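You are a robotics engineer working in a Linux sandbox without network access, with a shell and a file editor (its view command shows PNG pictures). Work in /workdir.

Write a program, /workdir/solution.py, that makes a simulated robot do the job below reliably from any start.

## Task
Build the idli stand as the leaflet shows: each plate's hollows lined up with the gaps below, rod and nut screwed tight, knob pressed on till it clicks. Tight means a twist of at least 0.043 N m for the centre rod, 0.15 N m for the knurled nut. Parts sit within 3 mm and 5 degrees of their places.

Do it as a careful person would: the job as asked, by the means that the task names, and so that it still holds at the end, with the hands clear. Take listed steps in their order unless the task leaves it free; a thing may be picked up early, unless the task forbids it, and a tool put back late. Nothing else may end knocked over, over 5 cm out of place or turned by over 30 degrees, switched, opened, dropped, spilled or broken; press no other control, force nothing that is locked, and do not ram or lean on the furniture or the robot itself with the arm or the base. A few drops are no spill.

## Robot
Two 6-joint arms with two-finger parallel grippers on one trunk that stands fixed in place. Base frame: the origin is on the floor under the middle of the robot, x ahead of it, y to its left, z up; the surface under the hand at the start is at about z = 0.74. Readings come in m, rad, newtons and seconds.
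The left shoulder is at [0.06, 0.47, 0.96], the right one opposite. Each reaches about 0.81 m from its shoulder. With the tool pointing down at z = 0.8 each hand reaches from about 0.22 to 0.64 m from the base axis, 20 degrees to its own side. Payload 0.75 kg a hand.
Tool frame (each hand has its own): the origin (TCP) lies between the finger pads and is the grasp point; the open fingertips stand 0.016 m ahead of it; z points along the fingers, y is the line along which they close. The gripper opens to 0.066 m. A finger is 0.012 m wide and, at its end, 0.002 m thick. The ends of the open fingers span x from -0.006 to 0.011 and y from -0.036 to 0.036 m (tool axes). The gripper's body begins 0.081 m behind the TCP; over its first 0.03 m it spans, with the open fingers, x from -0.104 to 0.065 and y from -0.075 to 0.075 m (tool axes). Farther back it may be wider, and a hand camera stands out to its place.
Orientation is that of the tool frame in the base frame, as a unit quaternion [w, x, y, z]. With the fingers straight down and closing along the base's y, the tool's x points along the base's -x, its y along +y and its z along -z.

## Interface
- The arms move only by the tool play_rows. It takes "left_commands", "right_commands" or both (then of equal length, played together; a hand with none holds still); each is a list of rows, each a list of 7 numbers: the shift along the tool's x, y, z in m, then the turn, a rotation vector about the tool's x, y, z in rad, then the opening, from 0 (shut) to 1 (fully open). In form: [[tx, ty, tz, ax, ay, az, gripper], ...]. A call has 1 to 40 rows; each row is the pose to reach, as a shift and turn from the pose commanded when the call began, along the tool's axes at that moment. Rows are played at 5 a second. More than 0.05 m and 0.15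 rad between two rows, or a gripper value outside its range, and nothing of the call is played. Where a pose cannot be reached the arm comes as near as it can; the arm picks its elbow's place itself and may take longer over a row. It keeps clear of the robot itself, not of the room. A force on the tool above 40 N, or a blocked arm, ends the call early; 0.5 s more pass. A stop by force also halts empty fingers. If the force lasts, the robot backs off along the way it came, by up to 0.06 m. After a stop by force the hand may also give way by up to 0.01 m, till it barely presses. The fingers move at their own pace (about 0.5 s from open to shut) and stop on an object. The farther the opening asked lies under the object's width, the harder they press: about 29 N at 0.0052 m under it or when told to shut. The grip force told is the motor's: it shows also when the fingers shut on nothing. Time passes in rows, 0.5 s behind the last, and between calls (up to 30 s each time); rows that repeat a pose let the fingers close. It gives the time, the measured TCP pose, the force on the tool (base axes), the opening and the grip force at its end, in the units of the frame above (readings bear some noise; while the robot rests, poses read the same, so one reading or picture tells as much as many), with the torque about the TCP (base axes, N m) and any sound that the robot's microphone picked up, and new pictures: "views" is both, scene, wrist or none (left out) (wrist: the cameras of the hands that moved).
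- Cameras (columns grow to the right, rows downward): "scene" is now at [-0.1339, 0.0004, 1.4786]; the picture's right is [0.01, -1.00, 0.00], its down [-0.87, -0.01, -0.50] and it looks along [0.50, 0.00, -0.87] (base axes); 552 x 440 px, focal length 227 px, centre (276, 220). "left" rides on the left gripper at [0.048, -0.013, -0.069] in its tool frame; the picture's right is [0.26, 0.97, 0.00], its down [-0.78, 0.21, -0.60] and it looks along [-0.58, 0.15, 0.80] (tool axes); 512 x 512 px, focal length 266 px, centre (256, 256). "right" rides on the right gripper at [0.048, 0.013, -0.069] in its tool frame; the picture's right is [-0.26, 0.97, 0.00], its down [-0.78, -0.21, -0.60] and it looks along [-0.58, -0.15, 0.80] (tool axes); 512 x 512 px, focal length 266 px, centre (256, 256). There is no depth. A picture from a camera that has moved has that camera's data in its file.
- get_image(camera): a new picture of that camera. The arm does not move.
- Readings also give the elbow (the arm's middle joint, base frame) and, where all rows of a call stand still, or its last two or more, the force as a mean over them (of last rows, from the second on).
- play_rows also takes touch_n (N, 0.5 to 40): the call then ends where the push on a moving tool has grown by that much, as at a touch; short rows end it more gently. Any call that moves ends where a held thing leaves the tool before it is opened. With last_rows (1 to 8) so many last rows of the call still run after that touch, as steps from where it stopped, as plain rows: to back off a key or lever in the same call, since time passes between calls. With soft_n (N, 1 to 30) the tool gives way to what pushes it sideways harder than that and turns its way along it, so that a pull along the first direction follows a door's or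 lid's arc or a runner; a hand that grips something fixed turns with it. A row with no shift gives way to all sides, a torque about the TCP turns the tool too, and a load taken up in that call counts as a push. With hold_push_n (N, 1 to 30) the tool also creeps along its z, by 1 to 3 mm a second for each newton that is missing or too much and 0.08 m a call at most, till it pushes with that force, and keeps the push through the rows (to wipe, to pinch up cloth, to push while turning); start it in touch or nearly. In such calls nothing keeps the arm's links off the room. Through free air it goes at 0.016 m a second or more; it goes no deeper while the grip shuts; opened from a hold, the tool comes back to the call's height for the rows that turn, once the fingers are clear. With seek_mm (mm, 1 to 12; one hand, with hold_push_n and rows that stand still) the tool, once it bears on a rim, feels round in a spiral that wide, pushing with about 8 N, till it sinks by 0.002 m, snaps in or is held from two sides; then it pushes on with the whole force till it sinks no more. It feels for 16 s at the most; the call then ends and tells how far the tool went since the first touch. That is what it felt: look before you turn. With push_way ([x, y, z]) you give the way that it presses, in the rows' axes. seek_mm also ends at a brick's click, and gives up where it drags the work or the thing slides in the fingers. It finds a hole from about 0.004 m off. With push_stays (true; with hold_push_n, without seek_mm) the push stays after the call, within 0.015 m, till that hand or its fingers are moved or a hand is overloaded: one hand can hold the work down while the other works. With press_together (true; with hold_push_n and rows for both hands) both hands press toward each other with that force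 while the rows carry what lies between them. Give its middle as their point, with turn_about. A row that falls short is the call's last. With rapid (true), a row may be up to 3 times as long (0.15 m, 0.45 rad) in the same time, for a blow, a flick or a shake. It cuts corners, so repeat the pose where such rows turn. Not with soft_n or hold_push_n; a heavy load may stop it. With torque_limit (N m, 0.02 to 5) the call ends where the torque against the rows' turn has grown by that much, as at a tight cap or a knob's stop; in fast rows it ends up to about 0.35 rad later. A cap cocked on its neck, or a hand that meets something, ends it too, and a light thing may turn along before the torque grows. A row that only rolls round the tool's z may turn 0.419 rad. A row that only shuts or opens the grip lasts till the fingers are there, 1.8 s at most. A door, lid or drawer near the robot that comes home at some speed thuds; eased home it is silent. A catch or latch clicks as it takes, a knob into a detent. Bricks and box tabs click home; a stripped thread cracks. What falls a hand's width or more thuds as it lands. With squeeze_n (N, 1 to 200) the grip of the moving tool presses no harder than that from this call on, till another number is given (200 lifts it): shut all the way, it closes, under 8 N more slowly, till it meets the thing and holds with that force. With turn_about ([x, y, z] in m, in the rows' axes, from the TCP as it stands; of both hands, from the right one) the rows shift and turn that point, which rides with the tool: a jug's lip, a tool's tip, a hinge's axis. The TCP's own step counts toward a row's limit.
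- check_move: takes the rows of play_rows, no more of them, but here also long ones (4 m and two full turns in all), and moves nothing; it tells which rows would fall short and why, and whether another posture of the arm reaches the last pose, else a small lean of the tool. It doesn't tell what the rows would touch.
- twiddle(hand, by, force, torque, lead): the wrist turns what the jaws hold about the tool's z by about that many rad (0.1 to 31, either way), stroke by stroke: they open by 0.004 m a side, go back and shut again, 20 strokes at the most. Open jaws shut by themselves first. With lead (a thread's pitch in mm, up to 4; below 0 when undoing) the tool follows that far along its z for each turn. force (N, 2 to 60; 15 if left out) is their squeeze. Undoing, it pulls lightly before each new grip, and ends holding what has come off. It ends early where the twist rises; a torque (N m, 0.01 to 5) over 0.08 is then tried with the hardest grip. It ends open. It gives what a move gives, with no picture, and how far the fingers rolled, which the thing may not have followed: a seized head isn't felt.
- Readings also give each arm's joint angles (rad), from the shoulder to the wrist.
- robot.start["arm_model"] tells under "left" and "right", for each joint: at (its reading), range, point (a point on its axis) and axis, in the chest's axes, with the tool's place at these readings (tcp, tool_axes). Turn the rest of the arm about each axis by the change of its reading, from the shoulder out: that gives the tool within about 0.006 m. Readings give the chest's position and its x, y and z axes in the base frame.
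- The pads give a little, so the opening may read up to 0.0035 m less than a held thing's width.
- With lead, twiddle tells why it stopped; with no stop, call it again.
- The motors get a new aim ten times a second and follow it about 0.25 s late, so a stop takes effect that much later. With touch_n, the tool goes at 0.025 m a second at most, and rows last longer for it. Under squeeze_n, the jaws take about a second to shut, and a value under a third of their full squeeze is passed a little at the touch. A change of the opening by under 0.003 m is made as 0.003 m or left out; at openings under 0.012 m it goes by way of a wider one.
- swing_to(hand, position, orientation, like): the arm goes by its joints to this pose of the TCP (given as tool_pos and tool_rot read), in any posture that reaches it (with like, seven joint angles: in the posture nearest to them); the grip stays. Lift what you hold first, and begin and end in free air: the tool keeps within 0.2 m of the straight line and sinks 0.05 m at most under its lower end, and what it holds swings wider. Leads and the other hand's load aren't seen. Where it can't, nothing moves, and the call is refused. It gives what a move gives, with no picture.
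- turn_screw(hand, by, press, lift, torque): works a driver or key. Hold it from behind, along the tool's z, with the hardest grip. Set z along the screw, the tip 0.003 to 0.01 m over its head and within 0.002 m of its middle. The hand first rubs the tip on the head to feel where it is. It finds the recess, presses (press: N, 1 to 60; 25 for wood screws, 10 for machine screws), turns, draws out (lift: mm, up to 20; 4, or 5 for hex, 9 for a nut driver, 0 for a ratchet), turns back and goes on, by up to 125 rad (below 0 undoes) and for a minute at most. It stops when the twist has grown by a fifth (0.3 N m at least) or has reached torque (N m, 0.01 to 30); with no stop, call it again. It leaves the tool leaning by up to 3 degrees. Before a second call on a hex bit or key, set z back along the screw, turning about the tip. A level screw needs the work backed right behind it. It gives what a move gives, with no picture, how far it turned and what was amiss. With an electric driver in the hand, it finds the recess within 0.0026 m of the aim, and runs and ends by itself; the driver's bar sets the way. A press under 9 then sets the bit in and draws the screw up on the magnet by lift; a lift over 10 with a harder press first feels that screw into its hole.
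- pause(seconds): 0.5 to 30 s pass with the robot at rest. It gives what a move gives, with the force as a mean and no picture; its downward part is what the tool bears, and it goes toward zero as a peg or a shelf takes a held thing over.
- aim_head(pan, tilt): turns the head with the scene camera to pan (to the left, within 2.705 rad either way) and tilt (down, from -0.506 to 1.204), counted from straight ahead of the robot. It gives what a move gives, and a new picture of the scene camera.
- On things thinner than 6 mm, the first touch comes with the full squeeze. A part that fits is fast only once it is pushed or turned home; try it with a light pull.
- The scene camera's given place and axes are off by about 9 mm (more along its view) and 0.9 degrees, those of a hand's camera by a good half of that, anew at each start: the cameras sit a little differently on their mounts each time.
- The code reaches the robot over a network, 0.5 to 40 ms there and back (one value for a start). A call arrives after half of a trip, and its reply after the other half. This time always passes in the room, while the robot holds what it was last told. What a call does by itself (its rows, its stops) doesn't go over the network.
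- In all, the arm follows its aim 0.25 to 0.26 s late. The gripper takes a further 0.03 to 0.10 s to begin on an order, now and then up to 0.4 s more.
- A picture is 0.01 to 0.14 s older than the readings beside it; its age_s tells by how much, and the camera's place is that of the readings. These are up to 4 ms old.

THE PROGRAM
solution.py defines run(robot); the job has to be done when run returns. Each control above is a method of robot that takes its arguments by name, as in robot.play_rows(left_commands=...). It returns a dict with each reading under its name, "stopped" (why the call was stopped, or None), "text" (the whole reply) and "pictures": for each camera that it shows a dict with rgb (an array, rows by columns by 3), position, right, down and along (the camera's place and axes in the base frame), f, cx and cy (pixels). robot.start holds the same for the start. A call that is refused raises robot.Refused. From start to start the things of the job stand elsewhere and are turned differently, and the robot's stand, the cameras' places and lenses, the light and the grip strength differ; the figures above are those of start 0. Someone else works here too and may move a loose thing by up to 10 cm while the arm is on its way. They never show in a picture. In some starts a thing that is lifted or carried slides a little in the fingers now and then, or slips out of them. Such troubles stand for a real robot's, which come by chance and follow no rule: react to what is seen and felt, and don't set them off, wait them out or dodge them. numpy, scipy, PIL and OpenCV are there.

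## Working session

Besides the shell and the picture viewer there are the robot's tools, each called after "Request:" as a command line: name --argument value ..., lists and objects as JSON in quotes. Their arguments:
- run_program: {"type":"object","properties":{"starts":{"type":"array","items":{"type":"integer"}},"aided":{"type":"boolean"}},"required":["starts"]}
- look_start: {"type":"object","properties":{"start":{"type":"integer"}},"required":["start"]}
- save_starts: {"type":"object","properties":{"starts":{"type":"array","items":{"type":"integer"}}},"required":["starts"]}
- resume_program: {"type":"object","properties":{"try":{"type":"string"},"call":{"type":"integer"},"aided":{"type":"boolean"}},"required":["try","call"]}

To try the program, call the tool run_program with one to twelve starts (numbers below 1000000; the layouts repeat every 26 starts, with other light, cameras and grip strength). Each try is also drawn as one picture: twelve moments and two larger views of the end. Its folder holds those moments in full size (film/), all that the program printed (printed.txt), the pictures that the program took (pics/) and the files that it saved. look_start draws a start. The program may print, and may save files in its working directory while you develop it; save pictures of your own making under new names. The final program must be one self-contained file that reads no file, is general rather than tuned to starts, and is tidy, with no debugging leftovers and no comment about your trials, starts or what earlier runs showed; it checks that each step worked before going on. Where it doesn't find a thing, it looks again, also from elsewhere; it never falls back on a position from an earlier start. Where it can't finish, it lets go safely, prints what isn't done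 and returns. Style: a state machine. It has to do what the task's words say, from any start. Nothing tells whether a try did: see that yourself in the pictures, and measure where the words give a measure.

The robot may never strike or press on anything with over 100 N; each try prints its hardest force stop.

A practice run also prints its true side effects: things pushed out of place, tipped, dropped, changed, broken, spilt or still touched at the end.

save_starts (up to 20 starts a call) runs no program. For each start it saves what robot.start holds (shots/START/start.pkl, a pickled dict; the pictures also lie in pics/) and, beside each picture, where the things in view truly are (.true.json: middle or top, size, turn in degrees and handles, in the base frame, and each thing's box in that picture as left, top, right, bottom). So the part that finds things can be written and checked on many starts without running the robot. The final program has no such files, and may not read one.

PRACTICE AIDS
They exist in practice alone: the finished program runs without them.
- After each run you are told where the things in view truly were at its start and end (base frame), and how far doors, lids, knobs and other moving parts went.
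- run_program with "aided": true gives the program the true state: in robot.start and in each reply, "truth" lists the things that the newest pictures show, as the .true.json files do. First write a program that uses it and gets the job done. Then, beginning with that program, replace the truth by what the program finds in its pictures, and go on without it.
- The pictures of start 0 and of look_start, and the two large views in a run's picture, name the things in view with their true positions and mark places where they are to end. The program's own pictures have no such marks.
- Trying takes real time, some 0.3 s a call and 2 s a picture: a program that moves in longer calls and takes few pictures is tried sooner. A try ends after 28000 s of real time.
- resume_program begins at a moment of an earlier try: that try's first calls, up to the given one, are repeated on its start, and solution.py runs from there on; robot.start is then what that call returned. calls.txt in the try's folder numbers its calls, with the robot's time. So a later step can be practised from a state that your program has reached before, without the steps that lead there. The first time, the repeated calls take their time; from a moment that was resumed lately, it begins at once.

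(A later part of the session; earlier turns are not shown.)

```bash
cd /workdir && ls && wc -l src/*.py exp/*.py && cat build.py ed.py mkres.py
```

```text
alltruth.py
build.py
cal1.py
cal2.py
cal3.py
design.py
det.py
dev
dims.py
dv.py
ed.py
exp
fing.py
lib.py
loc.py
lv.py
m.py
mkcal.py
mkres.py
mont.py
pics
runs
shots
sim.py
site.py.txt
solution.py
src
start0
t.py
v.py
view
    17 src/00_head.py
   125 src/10_kin.py
    58 src/15_view.py
   222 src/20_arm.py
   139 src/30_calib.py
   179 src/35_parts.py
   129 src/37_fit.py
   109 src/38_find.py
    92 src/40_route.py
   217 src/45_plan.py
    94 src/50_hands.py
   272 src/60_job.py
    10 exp/cal.py
    22 exp/close.py
    29 exp/collect.py
    89 exp/common.py
    20 exp/ctl.py
    21 exp/e1.py
    20 exp/e2.py
    83 exp/log.py
    30 exp/pl.py
     1 exp/res.py
    18 exp/rod.py
    10 exp/step.py
    17 exp/tw.py
     1 exp/v.py
  2024 total
#!/usr/bin/env python3
import sys,glob
files=sorted(glob.glob('/workdir/src/*.py'))
s=''.join(open(f).read() for f in files).rstrip()+'\n'
open('/workdir/lib.py','w').write(s)
for a in sys.argv[1:]: s+='\n\n'+open('/workdir/exp/'+a+'.py').read()
open('/workdir/solution.py','w').write(s)
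compile(s,'solution.py','exec'); print(len(s.splitlines()),'lines')
def sub(p,*pairs):
    import glob
    p=glob.glob('/workdir/src/'+p+'*')[0] if p[0].isdigit() else '/workdir/'+p; s=open(p).read()
    for a,b in zip(pairs[::2],pairs[1::2]):
        assert s.count(a)==1,(a,s.count(a)); s=s.replace(a,b)
    open(p,'w').write(s)
def redo(p,name,new):
    """replace a def (or method) by name"""
    import glob,re
    p=glob.glob('/workdir/src/'+p+'*')[0]; L=open(p).read().split('\n')
    k=[i for i,l in enumerate(L) if re.match(r'\s*def '+name+r'\(',l)]; assert len(k)==1,(name,k); k=k[0]; ind=len(L[k])-len(L[k].lstrip()); e=k+1
    while e<len(L) and (not L[e].strip() or len(L[e])-len(L[e].lstrip())>ind): e+=1
    while not L[e-1].strip(): e-=1
    L[k:e]=new.strip('\n').split('\n') if new else []; open(p,'w').write('\n'.join(L))
#!/usr/bin/env python3
# usage: mkres.py RUN CALL [state] -> exp/res.py
import sys,glob,pickle,base64
R=glob.glob('/workdir/runs/'+sys.argv[1]+'*/log.pkl')[0]; C=pickle.load(open(R,'rb'))['ckpt']; c=int(sys.argv[2]); n,b=C[c]
open('/workdir/exp/res.py','w').write('RESUME=%r\n'%((c,sys.argv[3] if len(sys.argv)>3 else n,base64.b64encode(b).decode()),)); print(R,c,n)
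```

```bash
cd /workdir && cat src/00_head.py src/10_kin.py src/15_view.py src/20_arm.py
```

```text
"""Builds the idli stand of the leaflet with two soft-jointed arms."""
import copy
from dataclasses import dataclass
from enum import Enum, auto

import cv2
import numpy as np
from scipy import ndimage
from scipy.optimize import least_squares
from scipy.spatial.transform import Rotation

MM = 1e-3
DEG = np.pi / 180
UP = np.array([0.0, 0.0, 1.0])
SIDES = ("left", "right")


# ---------------------------------------------------------------- geometry

def unit(v):
    return v / (np.linalg.norm(v, axis=-1, keepdims=True) + 1e-12)


def wrap(angle, period=2 * np.pi):
    return (angle + period / 2) % period - period / 2


def rot_y(a):
    c, s = np.cos(a), np.sin(a)
    return np.array([[c, 0, s], [0, 1, 0], [-s, 0, c]])


def rot_z(a):
    c, s = np.cos(a), np.sin(a)
    return np.array([[c, -s, 0], [s, c, 0], [0, 0, 1]])


def rot_of(vector):
    return cv2.Rodrigues(np.asarray(vector, float))[0]


def vector_of(rot):
    return Rotation.from_matrix(rot).as_rotvec()


def angle_between(a, b):
    return float(np.arccos(np.clip(unit(a) @ unit(b), -1, 1)))


def turn_onto(a, b):
    """The smallest rotation that takes direction a to direction b."""
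    return rot_of(unit(np.cross(a, b)) * angle_between(a, b))


def heading(angle):
    return np.array([np.cos(angle), np.sin(angle), 0.0])


def bearing(v):
    return float(np.arctan2(v[1], v[0]))


def flat(v):
    """Length of the level part of v."""
    return np.hypot(v[..., 0], v[..., 1])


def at_height(p, z):
    return np.array([p[0], p[1], z])


def tool_rot(yaw, tilt=0.0, roll=0.0):
    """Fingers down, then tipped by tilt so that they point toward yaw."""
    return rot_z(yaw) @ rot_y(np.pi - tilt) @ rot_z(roll)


# -------------------------------------------------------------- kinematics

SHOULDER = {"left": np.array([0.06, 0.47, 0.96]), "right": np.array([0.06, -0.47, 0.96])}
JOINT_SIGN = {"left": np.array([-1.0, 1, 1, -1, 1, -1]), "right": np.ones(6)}
UPPER_ARM = np.array([0.05955, 0.0, 0.3])
FOREARM, HAND = 0.3, 0.1997
JOINT_MIN = np.array([-2.9, -1.7, 0.45, -2.6, 0.22, -2.9])   # clear of stops and singularities
JOINT_MAX = np.array([2.9, 1.16, 2.9, 2.6, 2.1, 2.9])


def chain(side, q):
    """Tool position and rotation, and a point and the axis of every joint."""
    a = q * JOINT_SIGN[side]
    base = rot_z(a[0])
    upper = base @ rot_y(a[1])
    fore = upper @ rot_y(a[2])
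    rolled = fore @ rot_z(a[3])
    rot = rolled @ rot_y(a[4]) @ rot_z(a[5])
    shoulder = SHOULDER[side]
    elbow = shoulder + upper @ UPPER_ARM
    wrist = elbow + fore[:, 2] * FOREARM
    points = np.array([shoulder, shoulder, elbow, wrist, wrist, wrist])
    axes = np.array([UP, base[:, 1], base[:, 1], fore[:, 2], rolled[:, 1], rot[:, 2]])
    return wrist + rot[:, 2] * HAND, rot, points, axes * JOINT_SIGN[side][:, None]


def forward(side, q):
    return chain(side, q)[:2]


def jacobian(side, q, point=np.zeros(3)):
    """Motion of a point of the tool, and the tool's turn, per joint."""
    pos, rot, points, axes = chain(side, q)
    return np.vstack([np.cross(axes, pos + rot @ point - points).T, axes.T])


def inverse(side, pos, rot):
    """Joint angles with the elbow up and the wrist bent down; None if out of reach."""
    wrist = pos - rot[:, 2] * HAND - SHOULDER[side]
    upper, crank = np.linalg.norm(UPPER_ARM), np.arctan2(UPPER_ARM[0], UPPER_ARM[2])
    cosine = (wrist @ wrist - upper ** 2 - FOREARM ** 2) / (2 * upper * FOREARM)
    if abs(cosine) > 1:
        return None
    bend = np.arccos(cosine)
    lean = np.arctan2(flat(wrist), wrist[2]) - np.arctan2(FOREARM * np.sin(bend), upper + FOREARM * cosine)
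    m = (rot_z(bearing(wrist)) @ rot_y(lean + bend)).T @ rot
    q = [bearing(wrist), lean - crank, bend + crank, np.arctan2(m[1, 2], m[0, 2]),
         np.arccos(np.clip(m[2, 2], -1, 1)), np.arctan2(m[2, 1], -m[2, 0])]
    return np.array(q) * JOINT_SIGN[side]


def shoulder_load(side, q):
    """Torque of the arm's own weight about the shoulder, N m."""
    pos, _, points, _ = chain(side, q)
    out = heading(q[0] * JOINT_SIGN[side][0])
    return float((np.array([points[2], points[4], pos]) - points[0]) @ out @ [8.1, 8.1, 3.3])


def joint_slack(side, q):
    """How far each joint sags under its command, and half the band that friction leaves it."""
    load = shoulder_load(side, q)
    sag = np.array([0, 1.0 + 2.4 * load, 9.0, 0, 1.5, 0]) * 1e-3
    band = np.array([2.2, 4.5 + 1.25 * abs(load), 7.0, 2.5, 3.2, 2.5]) * 1e-3
    return sag, band


# ---------------------------------------------------------------- pictures

def camera_axes(picture):
    u, _, v = np.linalg.svd([picture["right"], picture["down"], picture["along"]])
    return u @ v


def sample(image, pixels):
    """The image's values at these pixel positions."""
    pixels = np.asarray(pixels, np.float32) - 0.5
    grid = pixels.reshape(-1, pixels.shape[-2], 2)
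    values = cv2.remap(image, grid[..., 0], grid[..., 1], cv2.INTER_LINEAR, borderMode=cv2.BORDER_REPLICATE)
    return values.reshape(pixels.shape[:-1] + image.shape[2:])


def rising_edges(image, pixels, normals, reach):
    """Along each normal, the offset and the slope of the steepest rise."""
    steps = np.arange(-reach - 1, reach + 1.01, 0.5)
    values = sample(image, pixels[:, None] + normals[:, None] * steps[:, None])
    slopes = values[:, 2:] - values[:, :-2]
    best = slopes[:, 1:-1].argmax(1) + 1
    before, peak, after = (slopes[np.arange(len(best)), best + k] for k in (-1, 0, 1))
    fraction = np.clip((before - after) / (2 * (before - 2 * peak + after) - 1e-9), -1, 1)
    return steps[best + 1] + 0.5 * fraction, peak


class View:
    """A picture and the pose of its camera."""

    def __init__(self, picture, pos, axes):
        self.rgb = picture["rgb"]
        self.f, self.centre = picture["f"], np.array([picture["cx"], picture["cy"]])
        self.pos, self.axes, self.up = pos, axes, UP
        self.arm = self.q = self.hidden = None
        self.maps = {}

    def project(self, points):
        local = (points - self.pos) @ self.axes.T
        return self.centre + self.f * local[..., :2] / np.maximum(local[..., 2:], 1e-3)

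    def shows(self, points, margin=3):
        pixels = self.project(points)
        return np.all((pixels > margin) & (pixels < 2 * self.centre - margin), axis=-1)

    def colours(self):
        """The picture without its camera's colour cast."""
        return (self.rgb * self.arm.gains).astype(np.float32)

    def rays(self, pixels):
        level = (np.asarray(pixels) - self.centre) / self.f
        return level @ self.axes[:2] + self.axes[2]

    def at_level(self, pixels, z):
        """Where the rays through these pixels meet the height z."""
        rays = self.rays(pixels)
        return self.pos + rays * (z - self.pos[2]) / np.minimum(rays[..., 2:], -1e-3)


# -------------------------------------------------------------------- arms

FULL_OPENING = 0.066
JOINT_STIFFNESS = np.array([43, 265, 227, 10.4, 37, 10.4])     # N m per rad


class Trouble(Exception):
    """A step did not go as planned."""


class Arm:
    """One arm, moved in true poses: it makes up for joint offsets, sag and friction."""

    def __init__(self, robot, side):
        self.robot, self.side = robot, side
        self.offsets = np.zeros(6)           # true joint angles less the readings
        self.base_error = np.zeros(6)        # the shoulder's shift and turn, base frame
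        self.mount_error = np.zeros(6)       # the camera's shift and turn, tool frame
        self.opening = FULL_OPENING
        self.trim = np.zeros((2, 6))         # learnt corrections to both edges of the friction band
        self.way = np.zeros(6)               # the edge that each joint is on, from -1 to 1
        self.sounds = []
        self.note(robot.start)
        self.aim = self.q.copy()
        self.command = forward(side, self.q)
        camera = robot.start["pictures"][side]
        pos, rot = self.command
        self.mount = rot.T @ (camera["position"] - pos), camera_axes(camera) @ rot
        self.gains = np.ones(3)              # these undo the camera's colour cast

    def note(self, reply):
        """Take in the readings of a reply."""
        side = self.side
        self.reply = reply
        q = np.delete(np.array(reply[side + "_joint angles"]), 2)
        pos, rot = forward(side, q)
        w, x, y, z = reply[side + "_tool_rot"]
        turn = vector_of(Rotation.from_quat([x, y, z, w]).as_matrix() @ rot.T)
        weight = np.r_[[1 / 0.1e-3] * 3, [1 / 0.8e-3] * 3, [1 / 0.8e-3] * 6]
        rows = np.vstack([jacobian(side, q), np.eye(6)]) * weight[:, None]
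        miss = np.r_[reply[side + "_tool_pos"] - pos, turn, np.zeros(6)] * weight
        self.q = q + np.linalg.lstsq(rows, miss, rcond=None)[0]
        self.pos, self.rot = self.pose_at(self.q)
        self.gap = reply[side + "_finger_gap"]
        self.force = np.array(reply.get(side + "_mean force", reply[side + "_wrist_force"]))
        self.torque = np.array(reply[side + "_ft_torque"])
        return reply

    def links_at(self, q):
        """At these readings: the true places of the elbow, the wrist and the tool, and the tool's rotation."""
        pos, rot, points, _ = chain(self.side, q + self.offsets)
        tilt, shoulder = rot_of(self.base_error[3:]), SHOULDER[self.side]
        return (np.array([points[2], points[4], pos]) - shoulder) @ tilt.T + shoulder + self.base_error[:3], tilt @ rot

    def pose_at(self, q):
        places, rot = self.links_at(q)
        return places[2], rot

    def joints_for(self, pos, rot):
        """The readings at which the tool truly has this pose; None if out of reach."""
        tilt, shoulder = rot_of(self.base_error[3:]), SHOULDER[self.side]
        q = inverse(self.side, (pos - shoulder - self.base_error[:3]) @ tilt + shoulder, tilt.T @ rot)
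        if q is None:
            return None
        q = q - self.offsets
        return q if np.all(q > JOINT_MIN) and np.all(q < JOINT_MAX) else None

    def point(self, local):
        """Where a point that rides with the tool is now."""
        return self.pos + self.rot @ local

    def sync(self):
        """Make the command a known one again, where the arm stands."""
        sag, _ = joint_slack(self.side, self.q)
        q = self.q - sag
        pos, rot = forward(self.side, q)
        x, y, z, w = Rotation.from_matrix(rot).as_quat()
        self.note(self.robot.swing_to(hand=self.side, position=pos.tolist(), orientation=[w, x, y, z],
                                      like=np.insert(q, 2, 0).tolist()))
        self.command, self.aim = (pos, rot), self.q.copy()
        self.way[:], self.trim[:] = 0, 0

    def send(self, poses, **options):
        """Play commanded poses as rows, split where they are too long."""
        steps = [self.command]
        for pos, rot in poses:
            p0, r0 = steps[-1]
            shift, turn = np.linalg.norm(pos - p0), vector_of(r0.T @ rot)
            most = 0.41 if shift + flat(turn) < 1e-6 else 0.14
            count = int(max(shift / 0.047, np.linalg.norm(turn) / most)) + 1
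            steps += [(p0 + (pos - p0) * t, r0 @ rot_of(turn * t)) for t in np.arange(1, count) / count] + [(pos, rot)]
        for first in range(1, len(steps), 40):
            pos, rot = self.command
            rows = [[*(rot.T @ (p - pos)).tolist(), *vector_of(rot.T @ r).tolist(),
                     float(np.clip(self.opening / FULL_OPENING, 0, 1))] for p, r in steps[first:first + 40]]
            reply = self.note(self.robot.play_rows(**{self.side + "_commands": rows}, **options))
            self.command = steps[first:first + 40][-1]
            if reply["stopped"]:
                self.sync()
                break
        return reply

    def command_for(self, q):
        sag, band = joint_slack(self.side, q)
        trim = (self.trim[0] * (1 - self.way) + self.trim[1] * (1 + self.way)) / 2
        return forward(self.side, q - sag + band * self.way + trim)

    def follow(self, path, hold=1, **options):
        """Go through these joint readings, one a row."""
        poses = []
        for q in path:
            self.way = np.clip(self.way + (q - self.aim) / 0.6e-3, -1, 1)
            self.aim = q
            poses.append(self.command_for(q))
        reply = self.send(poses + poses[-1:] * hold, **options)
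        return reply

    def learn(self, gain=0.7):
        """After a move through free air: correct the band's edges by what the joints fell short."""
        miss = gain * np.clip(self.aim - self.q, -0.015, 0.015)
        self.trim[0] += miss * (self.way < -0.99)
        self.trim[1] += miss * (self.way > 0.99)
        self.aim = self.q.copy()

    def joint_path(self, start, goal, step=0.028):
        """Rows of a move that is straight in the joints."""
        poses = [forward(self.side, start + (goal - start) * t) for t in np.linspace(0, 1, 9)]
        shift = max(np.linalg.norm(a[0] - b[0]) for a, b in zip(poses, poses[1:]))
        turn = max(np.linalg.norm(vector_of(a[1].T @ b[1])) for a, b in zip(poses, poses[1:]))
        count = int(8 * max(shift / step, turn / (3.4 * step), np.abs(goal - start).max() / (40 * step))) + 1
        return [start + (goal - start) * (k + 1) / count for k in range(count)]

    def line_path(self, start, pos, rot, step=0.02):
        """Rows of a straight move of the tool; None if it leaves the reach."""
        p0, r0 = self.pose_at(start)
        turn = vector_of(r0.T @ rot)
        count = int(max(np.linalg.norm(pos - p0) / step, np.linalg.norm(turn) / (4 * step))) + 1
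        path = [start]
        for t in np.arange(1, count + 1) / count:
            q = self.joints_for(p0 + (pos - p0) * t, r0 @ rot_of(turn * t))
                return None
            path.append(q)
        return path[1:]

    def line(self, pos, rot, step=0.02, hold=1, free=True, **options):
        path = self.line_path(self.aim, pos, rot, step)
        if path is None:
            raise Trouble("a straight move is out of reach")
        reply = self.follow(path, hold, **options)
        if free:
            self.learn()
        return reply

    def settle(self, pos, rot, within=(0.6 * MM, 0.6 * MM, 1.0 * MM), point=np.zeros(3), tries=8):
        """Bring the tool, and this point of it above all, onto a pose by small steps that spare reversals."""
        within, pos = np.asarray(within), pos + rot @ point
        for _ in range(tries):
            miss = pos - self.point(point)
            if np.all(np.abs(miss) < within):
                break
            weight = np.r_[2 / within, [1 / (0.5 * DEG)] * 3]
            rows = jacobian(self.side, self.q + self.offsets, point) * weight[:, None]
            wanted = np.r_[miss, vector_of(rot @ self.rot.T)] * weight
            ease = np.full(6, 10e-3)
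            band = joint_slack(self.side, self.q)[1]
            for _ in range(3):
                step = np.linalg.lstsq(np.vstack([rows, np.diag(1 / ease)]), np.r_[wanted, np.zeros(6)], rcond=None)[0]
                ease = np.where(step * self.way < 0, np.minimum(ease, 2e-5 / band), ease)
            moving = np.abs(step) > 0.5e-3
            turned = moving & (np.sign(step) != self.way)
            self.way = np.where(moving, np.sign(step), self.way)
            self.trim[(self.way > 0).astype(int), range(6)] -= 0.1 * band * self.way * turned
            self.aim = self.q + step * moving
            self.follow([self.aim])
            self.learn()
        return pos - self.point(point)

    def rest(self, rows=2):
        return self.send([self.command] * rows)

    def grip(self, opening, rows=3, **options):
        self.opening = opening
        return self.send([self.command] * rows, **options)

    def bear_down(self, force, q):
        """Stay at these readings and press down on what the tool holds or touches."""
        sag, band = joint_slack(self.side, q)
        lean = jacobian(self.side, q + self.offsets)[:3].T @ (-force * UP) / JOINT_STIFFNESS
        lean[1] += band[1] * (force > 0)
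        self.way[:], self.aim = 0, q.copy()
        return self.send([forward(self.side, q - sag + self.trim.mean(0) * [0, 1, 1, 0, 0, 0] + lean)] * 2)

    @property
    def rolled(self):
        """How far the wrist is rolled; more screws in."""
        return self.q[5] * JOINT_SIGN[self.side][5]

    def roll(self, angle, step=0.4, **options):
        pos, rot = self.command
        count = int(abs(angle) / step) + 1
        reply = self.send([(pos, rot @ rot_z(angle * (k + 1) / count)) for k in range(count)], **options)
        self.aim = np.r_[self.aim[:5], self.q[5]]
        return reply

    def camera_at(self, q):
        pos, rot = self.pose_at(q)
        place, axes = self.camera_in_tool()
        return pos + rot @ place, axes @ rot.T

    def camera_in_tool(self):
        return self.mount[0] + self.mount_error[:3], rot_of(self.mount_error[3:]) @ self.mount[1]

    def look(self):
        """Hold still and take a picture."""
        picture = self.send([self.command], views="wrist")["pictures"][self.side]
        view = View(picture, *self.camera_at(self.q))
        view.arm, view.q = self, self.q.copy()
        view.hidden = finger_mask(view, self.gap)
        return view
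```

```bash
cd /workdir && cat src/45_plan.py src/50_hands.py
```

```text
# ----------------------------------------------------------------- grasping

ORDER = [FOOT, ROD] + [PLATE, SLEEVE] * 5 + [WASHER, NUT, KNOB]
ROD_TOP = 0.205                              # over the board, with the rod screwed home
COLLAR_TOP = 0.038
TIP_LENGTH = 12 * MM                         # of the rod's plain tip, above its thread
PITCHES = np.arange(-24, 25) * 0.13          # of the tool against a part's axis
AZIMUTHS = np.arange(36) * 10 * DEG
HOVER = 45 * MM


def carried(hold, pos, rot):
    """Where a part that is held like this lies at this pose of the tool."""
    return Part(hold.kind, pos + rot @ hold.pos, rot @ hold.rot)


def hold_of(part, pos, rot):
    """The part in the frame of a tool that closes on it: centred, and square to the pads."""
    place, axes = rot.T @ (part.pos - pos), rot.T @ part.rot
    if part.kind.two_ways and axes[2, 2] > 0:
        axes = axes @ UPSIDE_DOWN
    square = rot_y(np.arctan2(axes[0, 2], axes[2, 2]))
    if part.kind.period:
        square = turn_onto(axes[:, 2], square[:, 2]) @ axes
    return Part(part.kind, place * [1, 0, 1], square)


def tool_for(hold, goal):
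    """The pose of the tool that brings a held part to the goal."""
    rot = goal.rot @ hold.rot.T
    return goal.pos - rot @ hold.pos, rot


def opening_for(kind):
    return 2 * kind.radius + 15 * MM


def effort(arm, world, columns, pos, rot, rises, opening):
    """What it costs to work at this pose and to rise from it; infinite where the arm can't or would touch."""
    postures = []
    for rise in rises:
        q = arm.joints_for(pos + rise * UP, rot)
        if q is None or (postures and np.abs(q - postures[-1]).max() > 1.0):
            return np.inf
        postures.append(q)
    spheres = arm_spheres(arm, postures[0], opening)
    tips, body = world.room(spheres[:4], columns), world.room(spheres[4:], columns)
    if tips < 0 or body < 4 * MM:
        return np.inf
    _, _, elbow, twist, bend, roll = np.abs(postures).T
    strain = (3 * np.maximum(0.8 - elbow, 0) + 4 * np.maximum(0.7 - bend, 0) + 0.3 * twist
              + 0.1 * roll + 2 * np.maximum(roll - 2.4, 0))
    return strain.max() + 0.5 * ramp(tips, 4 * MM, 0) + ramp(body, 15 * MM, 4 * MM) + 0.5 * (rot[2, 0] > 0.1)


@dataclass
class Plan:
    """How an arm takes a part, and the pose that it is to bring it to."""
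    arm: Arm
    part: Part
    pos: np.ndarray
    rot: np.ndarray
    cost: float
    goal: Part = None
    goals: list = None                       # all the poses that would do
    rise: float = HOVER                      # the height that the part comes down from
    final: bool = True

    @property
    def hold(self):
        return hold_of(self.part, self.pos, self.rot)


def grasps(arm, world, part):
    """The clear ways for this arm to take the part, the easiest first."""
    kind, columns, found = part.kind, world.columns(ignore=[part]), []
    spot = part.pos + UP * (3.5 * MM if kind.period else 1.5 * MM)
    lean = part.rot.T @ UP
    rises = (0, HOVER + 15 * MM * (kind is ROD))
    for azimuth in AZIMUTHS + bearing(lean):
        if abs(heading(azimuth + np.pi / 2) @ lean) > 0.15:
            continue
        for pitch in PITCHES[(PITCHES > -0.1) & (PITCHES < 1)] if kind.period else PITCHES:
            rot = part.rot @ tool_rot(azimuth, pitch)
            if rot[2, 2] < -0.45:
                pos = spot - rot @ GRIP
                cost = effort(arm, world, columns, pos, rot, rises, opening_for(kind))
                if cost < np.inf:
                    found.append(Plan(arm, part, pos, rot, cost))
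    return sorted(found, key=lambda plan: plan.cost)


def turned(goal):
    """The poses of a part that all fill the same place."""
    turns = np.arange(3) * goal.kind.period if goal.kind.period else AZIMUTHS
    return [Part(goal.kind, goal.pos, rot_z(turn) @ goal.rot) for turn in turns]


def placing(arm, world, hold, goals, rise=HOVER, ignore=()):
    """Among these poses the one that the held part is brought down to most easily, and the cost."""
    columns, best = world.columns(ignore), (np.inf, None)
    for goal in goals:
        pos, rot = tool_for(hold, goal)
        cost = effort(arm, world, columns, pos, rot, np.linspace(0, rise, 2 + int(rise / 0.06)), opening_for(hold.kind))
        if cost < best[0]:
            best = cost, goal
    return best


def cheapest(world, options, goals, rise=HOVER):
    """Among these grasps the one that makes for the easiest move to one of the goals; None if none does."""
    known, best = {}, None
    for plan in sorted(options, key=lambda plan: plan.cost):
        if best is not None and plan.cost > best.cost:
            break
        hold = plan.hold
        key = plan.arm, tuple(hold.rot.round(2).flat)
        if key not in known:
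            known[key] = placing(plan.arm, world, hold, goals, rise, [plan.part])
        cost, goal = known[key]
        if goal is not None and (best is None or plan.cost + cost < best.cost):
            best = Plan(plan.arm, plan.part, plan.pos, plan.rot, plan.cost + cost, goal, goals, rise)
    return best


# ----------------------------------------------------------------- planning

def seat(world, kind):
    """The pose in which the next part first rests on the stand, and how far above it the rod ends."""
    foot = world.built[0]
    if kind is ROD:
        return Part(kind, at_height(foot.pos, BOARD_Z + FOOT.rest + FOOT.above + ROD.below)), 0.0
    top = BOARD_Z + ROD_TOP
    stack = BOARD_Z + COLLAR_TOP + sum(part.kind.below + part.kind.above for part in world.built[2:])
    bottom = top - TIP_LENGTH if kind in (NUT, KNOB) else stack
    plates = sum(part.kind is PLATE for part in world.built)
    return Part(kind, at_height(foot.pos, bottom + kind.below), rot_z(foot.yaw + (plates + 1) * 60 * DEG)), top - bottom


def board_grid(world, step=0.01):
    grid = np.mgrid[-0.16:0.161:step, -0.42:0.421:step].reshape(2, -1).T
    return at_height(world.board, BOARD_Z) + grid @ rot_z(world.board[2]).T[:2]


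def gaps(points, columns):
    """How far each point lies from the nearest of these columns."""
    return (flat(points[:, None, :2] - columns[:, :2]) - columns[:, 2]).min(1, initial=1.0)


def keep_off(kind):
    """How far from the stand's axis a loose part has to lie to be picked up later."""
    return PLATE.extent + kind.extent + (6 if kind.period else 20) * MM


def choose_site(arms, world, foot):
    """Where to build: one arm must work there from straight above, and the other must reach it."""
    points = board_grid(world)
    reach = np.array([flat(points - SHOULDER[arm.side]) for arm in arms])
    near, far = reach.min(0), reach.max(0)
    cost = (200 * np.maximum(near - 0.535, 0) + 15 * np.maximum(near - 0.5, 0) + 60 * np.maximum(far - 0.72, 0)
            + 10 * np.maximum(far - 0.66, 0) + 0.7 * (reach.argmin(0) > 0))
    for part in world.loose:
        lack = keep_off(part.kind) - flat(points - part.pos)
        if part.kind not in (FOOT, ROD):
            cost += (lack > 0) * {WASHER: 50, PLATE: 8}.get(part.kind, 1) + 0.4 * ramp(lack, -0.04, 0)
    fixed = np.vstack([world.posts] + [part.columns() for part in world.loose if part.kind in (ROD, WASHER)])
    for point in points[np.argsort(cost)[:300]]:
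        stances = [world.resting(FOOT, point, rot_z(turn)) for turn in np.arange(0, 120, 10) * DEG]
        room = [min(world.inside(legs).min() - 4 * MM, gaps(legs, fixed).min() - 8 * MM) - legs[0, 2]
                for legs in (stance.columns() for stance in stances)]
        if max(room) > 0 and gaps(point[None], fixed)[0] > 0.04:
            return stances[np.argmax(room)]
    raise Trouble("there is no room for the stand")


def spare_spots(arm, world, part, site):
    """Free places on the board for this part, the handiest for this arm first."""
    points = board_grid(world, 0.02)
    room = np.minimum(gaps(points, world.columns(ignore=[part])) - 10 * MM, world.inside(points) - 10 * MM) - part.kind.extent
    clear = flat(points - site.pos) - keep_off(part.kind) - 0.02
    cost = (np.abs(flat(points - SHOULDER[arm.side]) - 0.46) + 2 * np.maximum(0.05 - room, 0)
            + np.maximum(0.08 - clear, 0) + 0.2 * flat(points - part.pos))
    spots = []
    for k in np.argsort(cost):
        if min(room[k], clear[k]) > 0 and all(flat(points[k] - spot) > 0.05 for spot in spots) and len(spots) < 4:
            spots.append(points[k])
    return spots


def put_aside(arms, world, part, site, useful=lambda world, part: True):
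    """A plan that sets the part down elsewhere, as upright as it can, and such that it is useful there."""
    options = {arm: grasps(arm, world, part) for arm in arms}
    others = copy.copy(world)
    others.loose = [other for other in world.loose if other is not part]
    fallback = None
    for tilt in (0,) if part.kind.period else (0, 90, -90, 180):
        for arm in sorted(arms, key=lambda arm: flat(part.pos - SHOULDER[arm.side])):
            for spot in spare_spots(arm, world, part, site) if options[arm] else ():
                stance = others.resting(part.kind, spot, rot_y(tilt * DEG))
                plan = cheapest(world, options[arm], [Part(part.kind, stance.pos, rot_z(a) @ stance.rot) for a in AZIMUTHS])
                if plan is not None:
                    plan.final, fallback = False, fallback or plan
                    if useful(others, plan.goal):
                        return plan
    return fallback


def fetch_plan(arms, world, parts, goal, rise, site):
    """How to bring one of these parts to the goal, or first to a better place; None if there is no way."""
    def direct(world, parts):
        options = [plan for part in parts for arm in arms for plan in grasps(arm, world, part)]
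        return cheapest(world, options, turned(goal), rise + HOVER)

    plan = direct(world, parts)
    for part in parts:
        plan = plan or put_aside(arms, world, part, site, lambda others, moved: direct(others, [moved]))
    return plan
# ----------------------------------------------------------------- handling

def load_of(hold):
    """Spheres that fill a held part, in the tool frame."""
    spheres = hold.spheres()
    return np.c_[hold.pos + spheres[:, :3] @ hold.rot.T, spheres[:, 3]]


def go_to(arm, world, pos, rot, hold=None):
    goal = arm.joints_for(pos, rot)
    if goal is None:
        raise Trouble("a pose is out of reach")
    travel(arm, world, goal, hold and load_of(hold))


def look_at(arm, world, target, distance, earlier=None):
    """A close picture of the target: from above, or from well aside of an earlier one."""
    def cost(choice):
        q, ray = choice
        aspect = angle_between(ray, -UP) if earlier is None else abs(angle_between(ray, target - earlier.pos) - 0.7)
        return 2 * aspect + 0.3 * np.abs(q - arm.aim).max() + 0.2 * abs(q[5])

    arm.opening = FULL_OPENING
    for farther in (0.0, 0.05, 0.1):
        for q, _ in sorted(viewpoints(arm, world, target, distance + farther), key=cost)[:8]:
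            if route(arm, world, q):
                travel(arm, world, q)
                return arm.look()
    raise Trouble("the %s arm finds no place to look from" % arm.side)


def holds(arm, kind):
    return abs(arm.gap + 1 * MM - 2 * kind.radius) < 2.5 * MM


def check_hold(arm, kind):
    if not holds(arm, kind):
        raise Trouble("the %s is not in the fingers" % kind.name)


def close_on(arm, part, pos, rot):
    """Come down on the part with the fingers just wide enough, and shut them; gives the hold."""
    arm.opening = opening_for(part.kind)
    arm.line(pos + 20 * MM * UP, rot, step=0.012)
    arm.settle(pos + 20 * MM * UP, rot, within=(1.5 * MM, 1.5 * MM, 2.5 * MM))
    arm.line(pos + 3 * MM * UP, rot, step=0.007)
    arm.settle(pos + 0.5 * MM * UP, rot)
    arm.grip(0)
    check_hold(arm, part.kind)
    return hold_of(part, arm.pos, arm.rot)


def seen_hold(hold, view):
    """The hold as this picture of the hand shows it; it can only have slid and pivoted between the pads."""
    views, pivot = [hand_view(view)], 0.04 if hold.kind is ROD else 0.15
    turn = 0.1 * (hold.kind.period > 0)
    found = search([hold], views, [3 * MM, 0.3 * MM, 3 * MM, 0.005, pivot, turn], 1500)
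    return polish(found, views, [2 * MM, 0.3 * MM, 2 * MM, 0.005, pivot / 3, turn], hold)


def lower(arm, pos, rot, step=2 * MM, lag=4 * MM):
    """Step down till the tool is at this height; False if something holds it up."""
    z = arm.pos[2]
    while arm.pos[2] > pos[2] + 0.5 * MM:
        if arm.pos[2] - z > lag:
            return False
        z = min(max(z - step, pos[2]), z - 2 * MM)
        arm.line(at_height(pos, z), rot, step=max(step / 2, 4 * MM), free=False)
    return True


def work_down(arm, pos, rot, step=3 * MM):
    """Lower a part on the rod; where it sits up on an edge, stir it in widening circles till it slips on."""
    for radius in np.array([1.0, 1.5, 2.2, 3.0, 1.5]) * MM:
        if lower(arm, pos, rot, step):
            return True
        centre = at_height(pos, arm.pos[2] - 4 * MM)
        circle = np.vstack([ring(8) * radius * np.minimum(np.arange(1, 9) / 3, 1)[:, None], np.zeros(3)])
        path = [arm.joints_for(centre + offset, rot) for offset in circle]
        arm.follow([q for q in path if q is not None])
    return lower(arm, pos, rot, step)


def let_go(arm, kind):
    """Ease off, open the fingers and draw them clear."""
    arm.bear_down(0, arm.q)
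    arm.grip(opening_for(kind))
    back = unit(UP - arm.rot[:, 2]) if arm.rot[2, 2] > -0.9 else UP
    for way in (back, UP):
        path = arm.line_path(arm.aim, arm.pos + way * HOVER, arm.rot, step=0.012)
        if path:
            arm.follow(path)
            arm.learn()
            return
```

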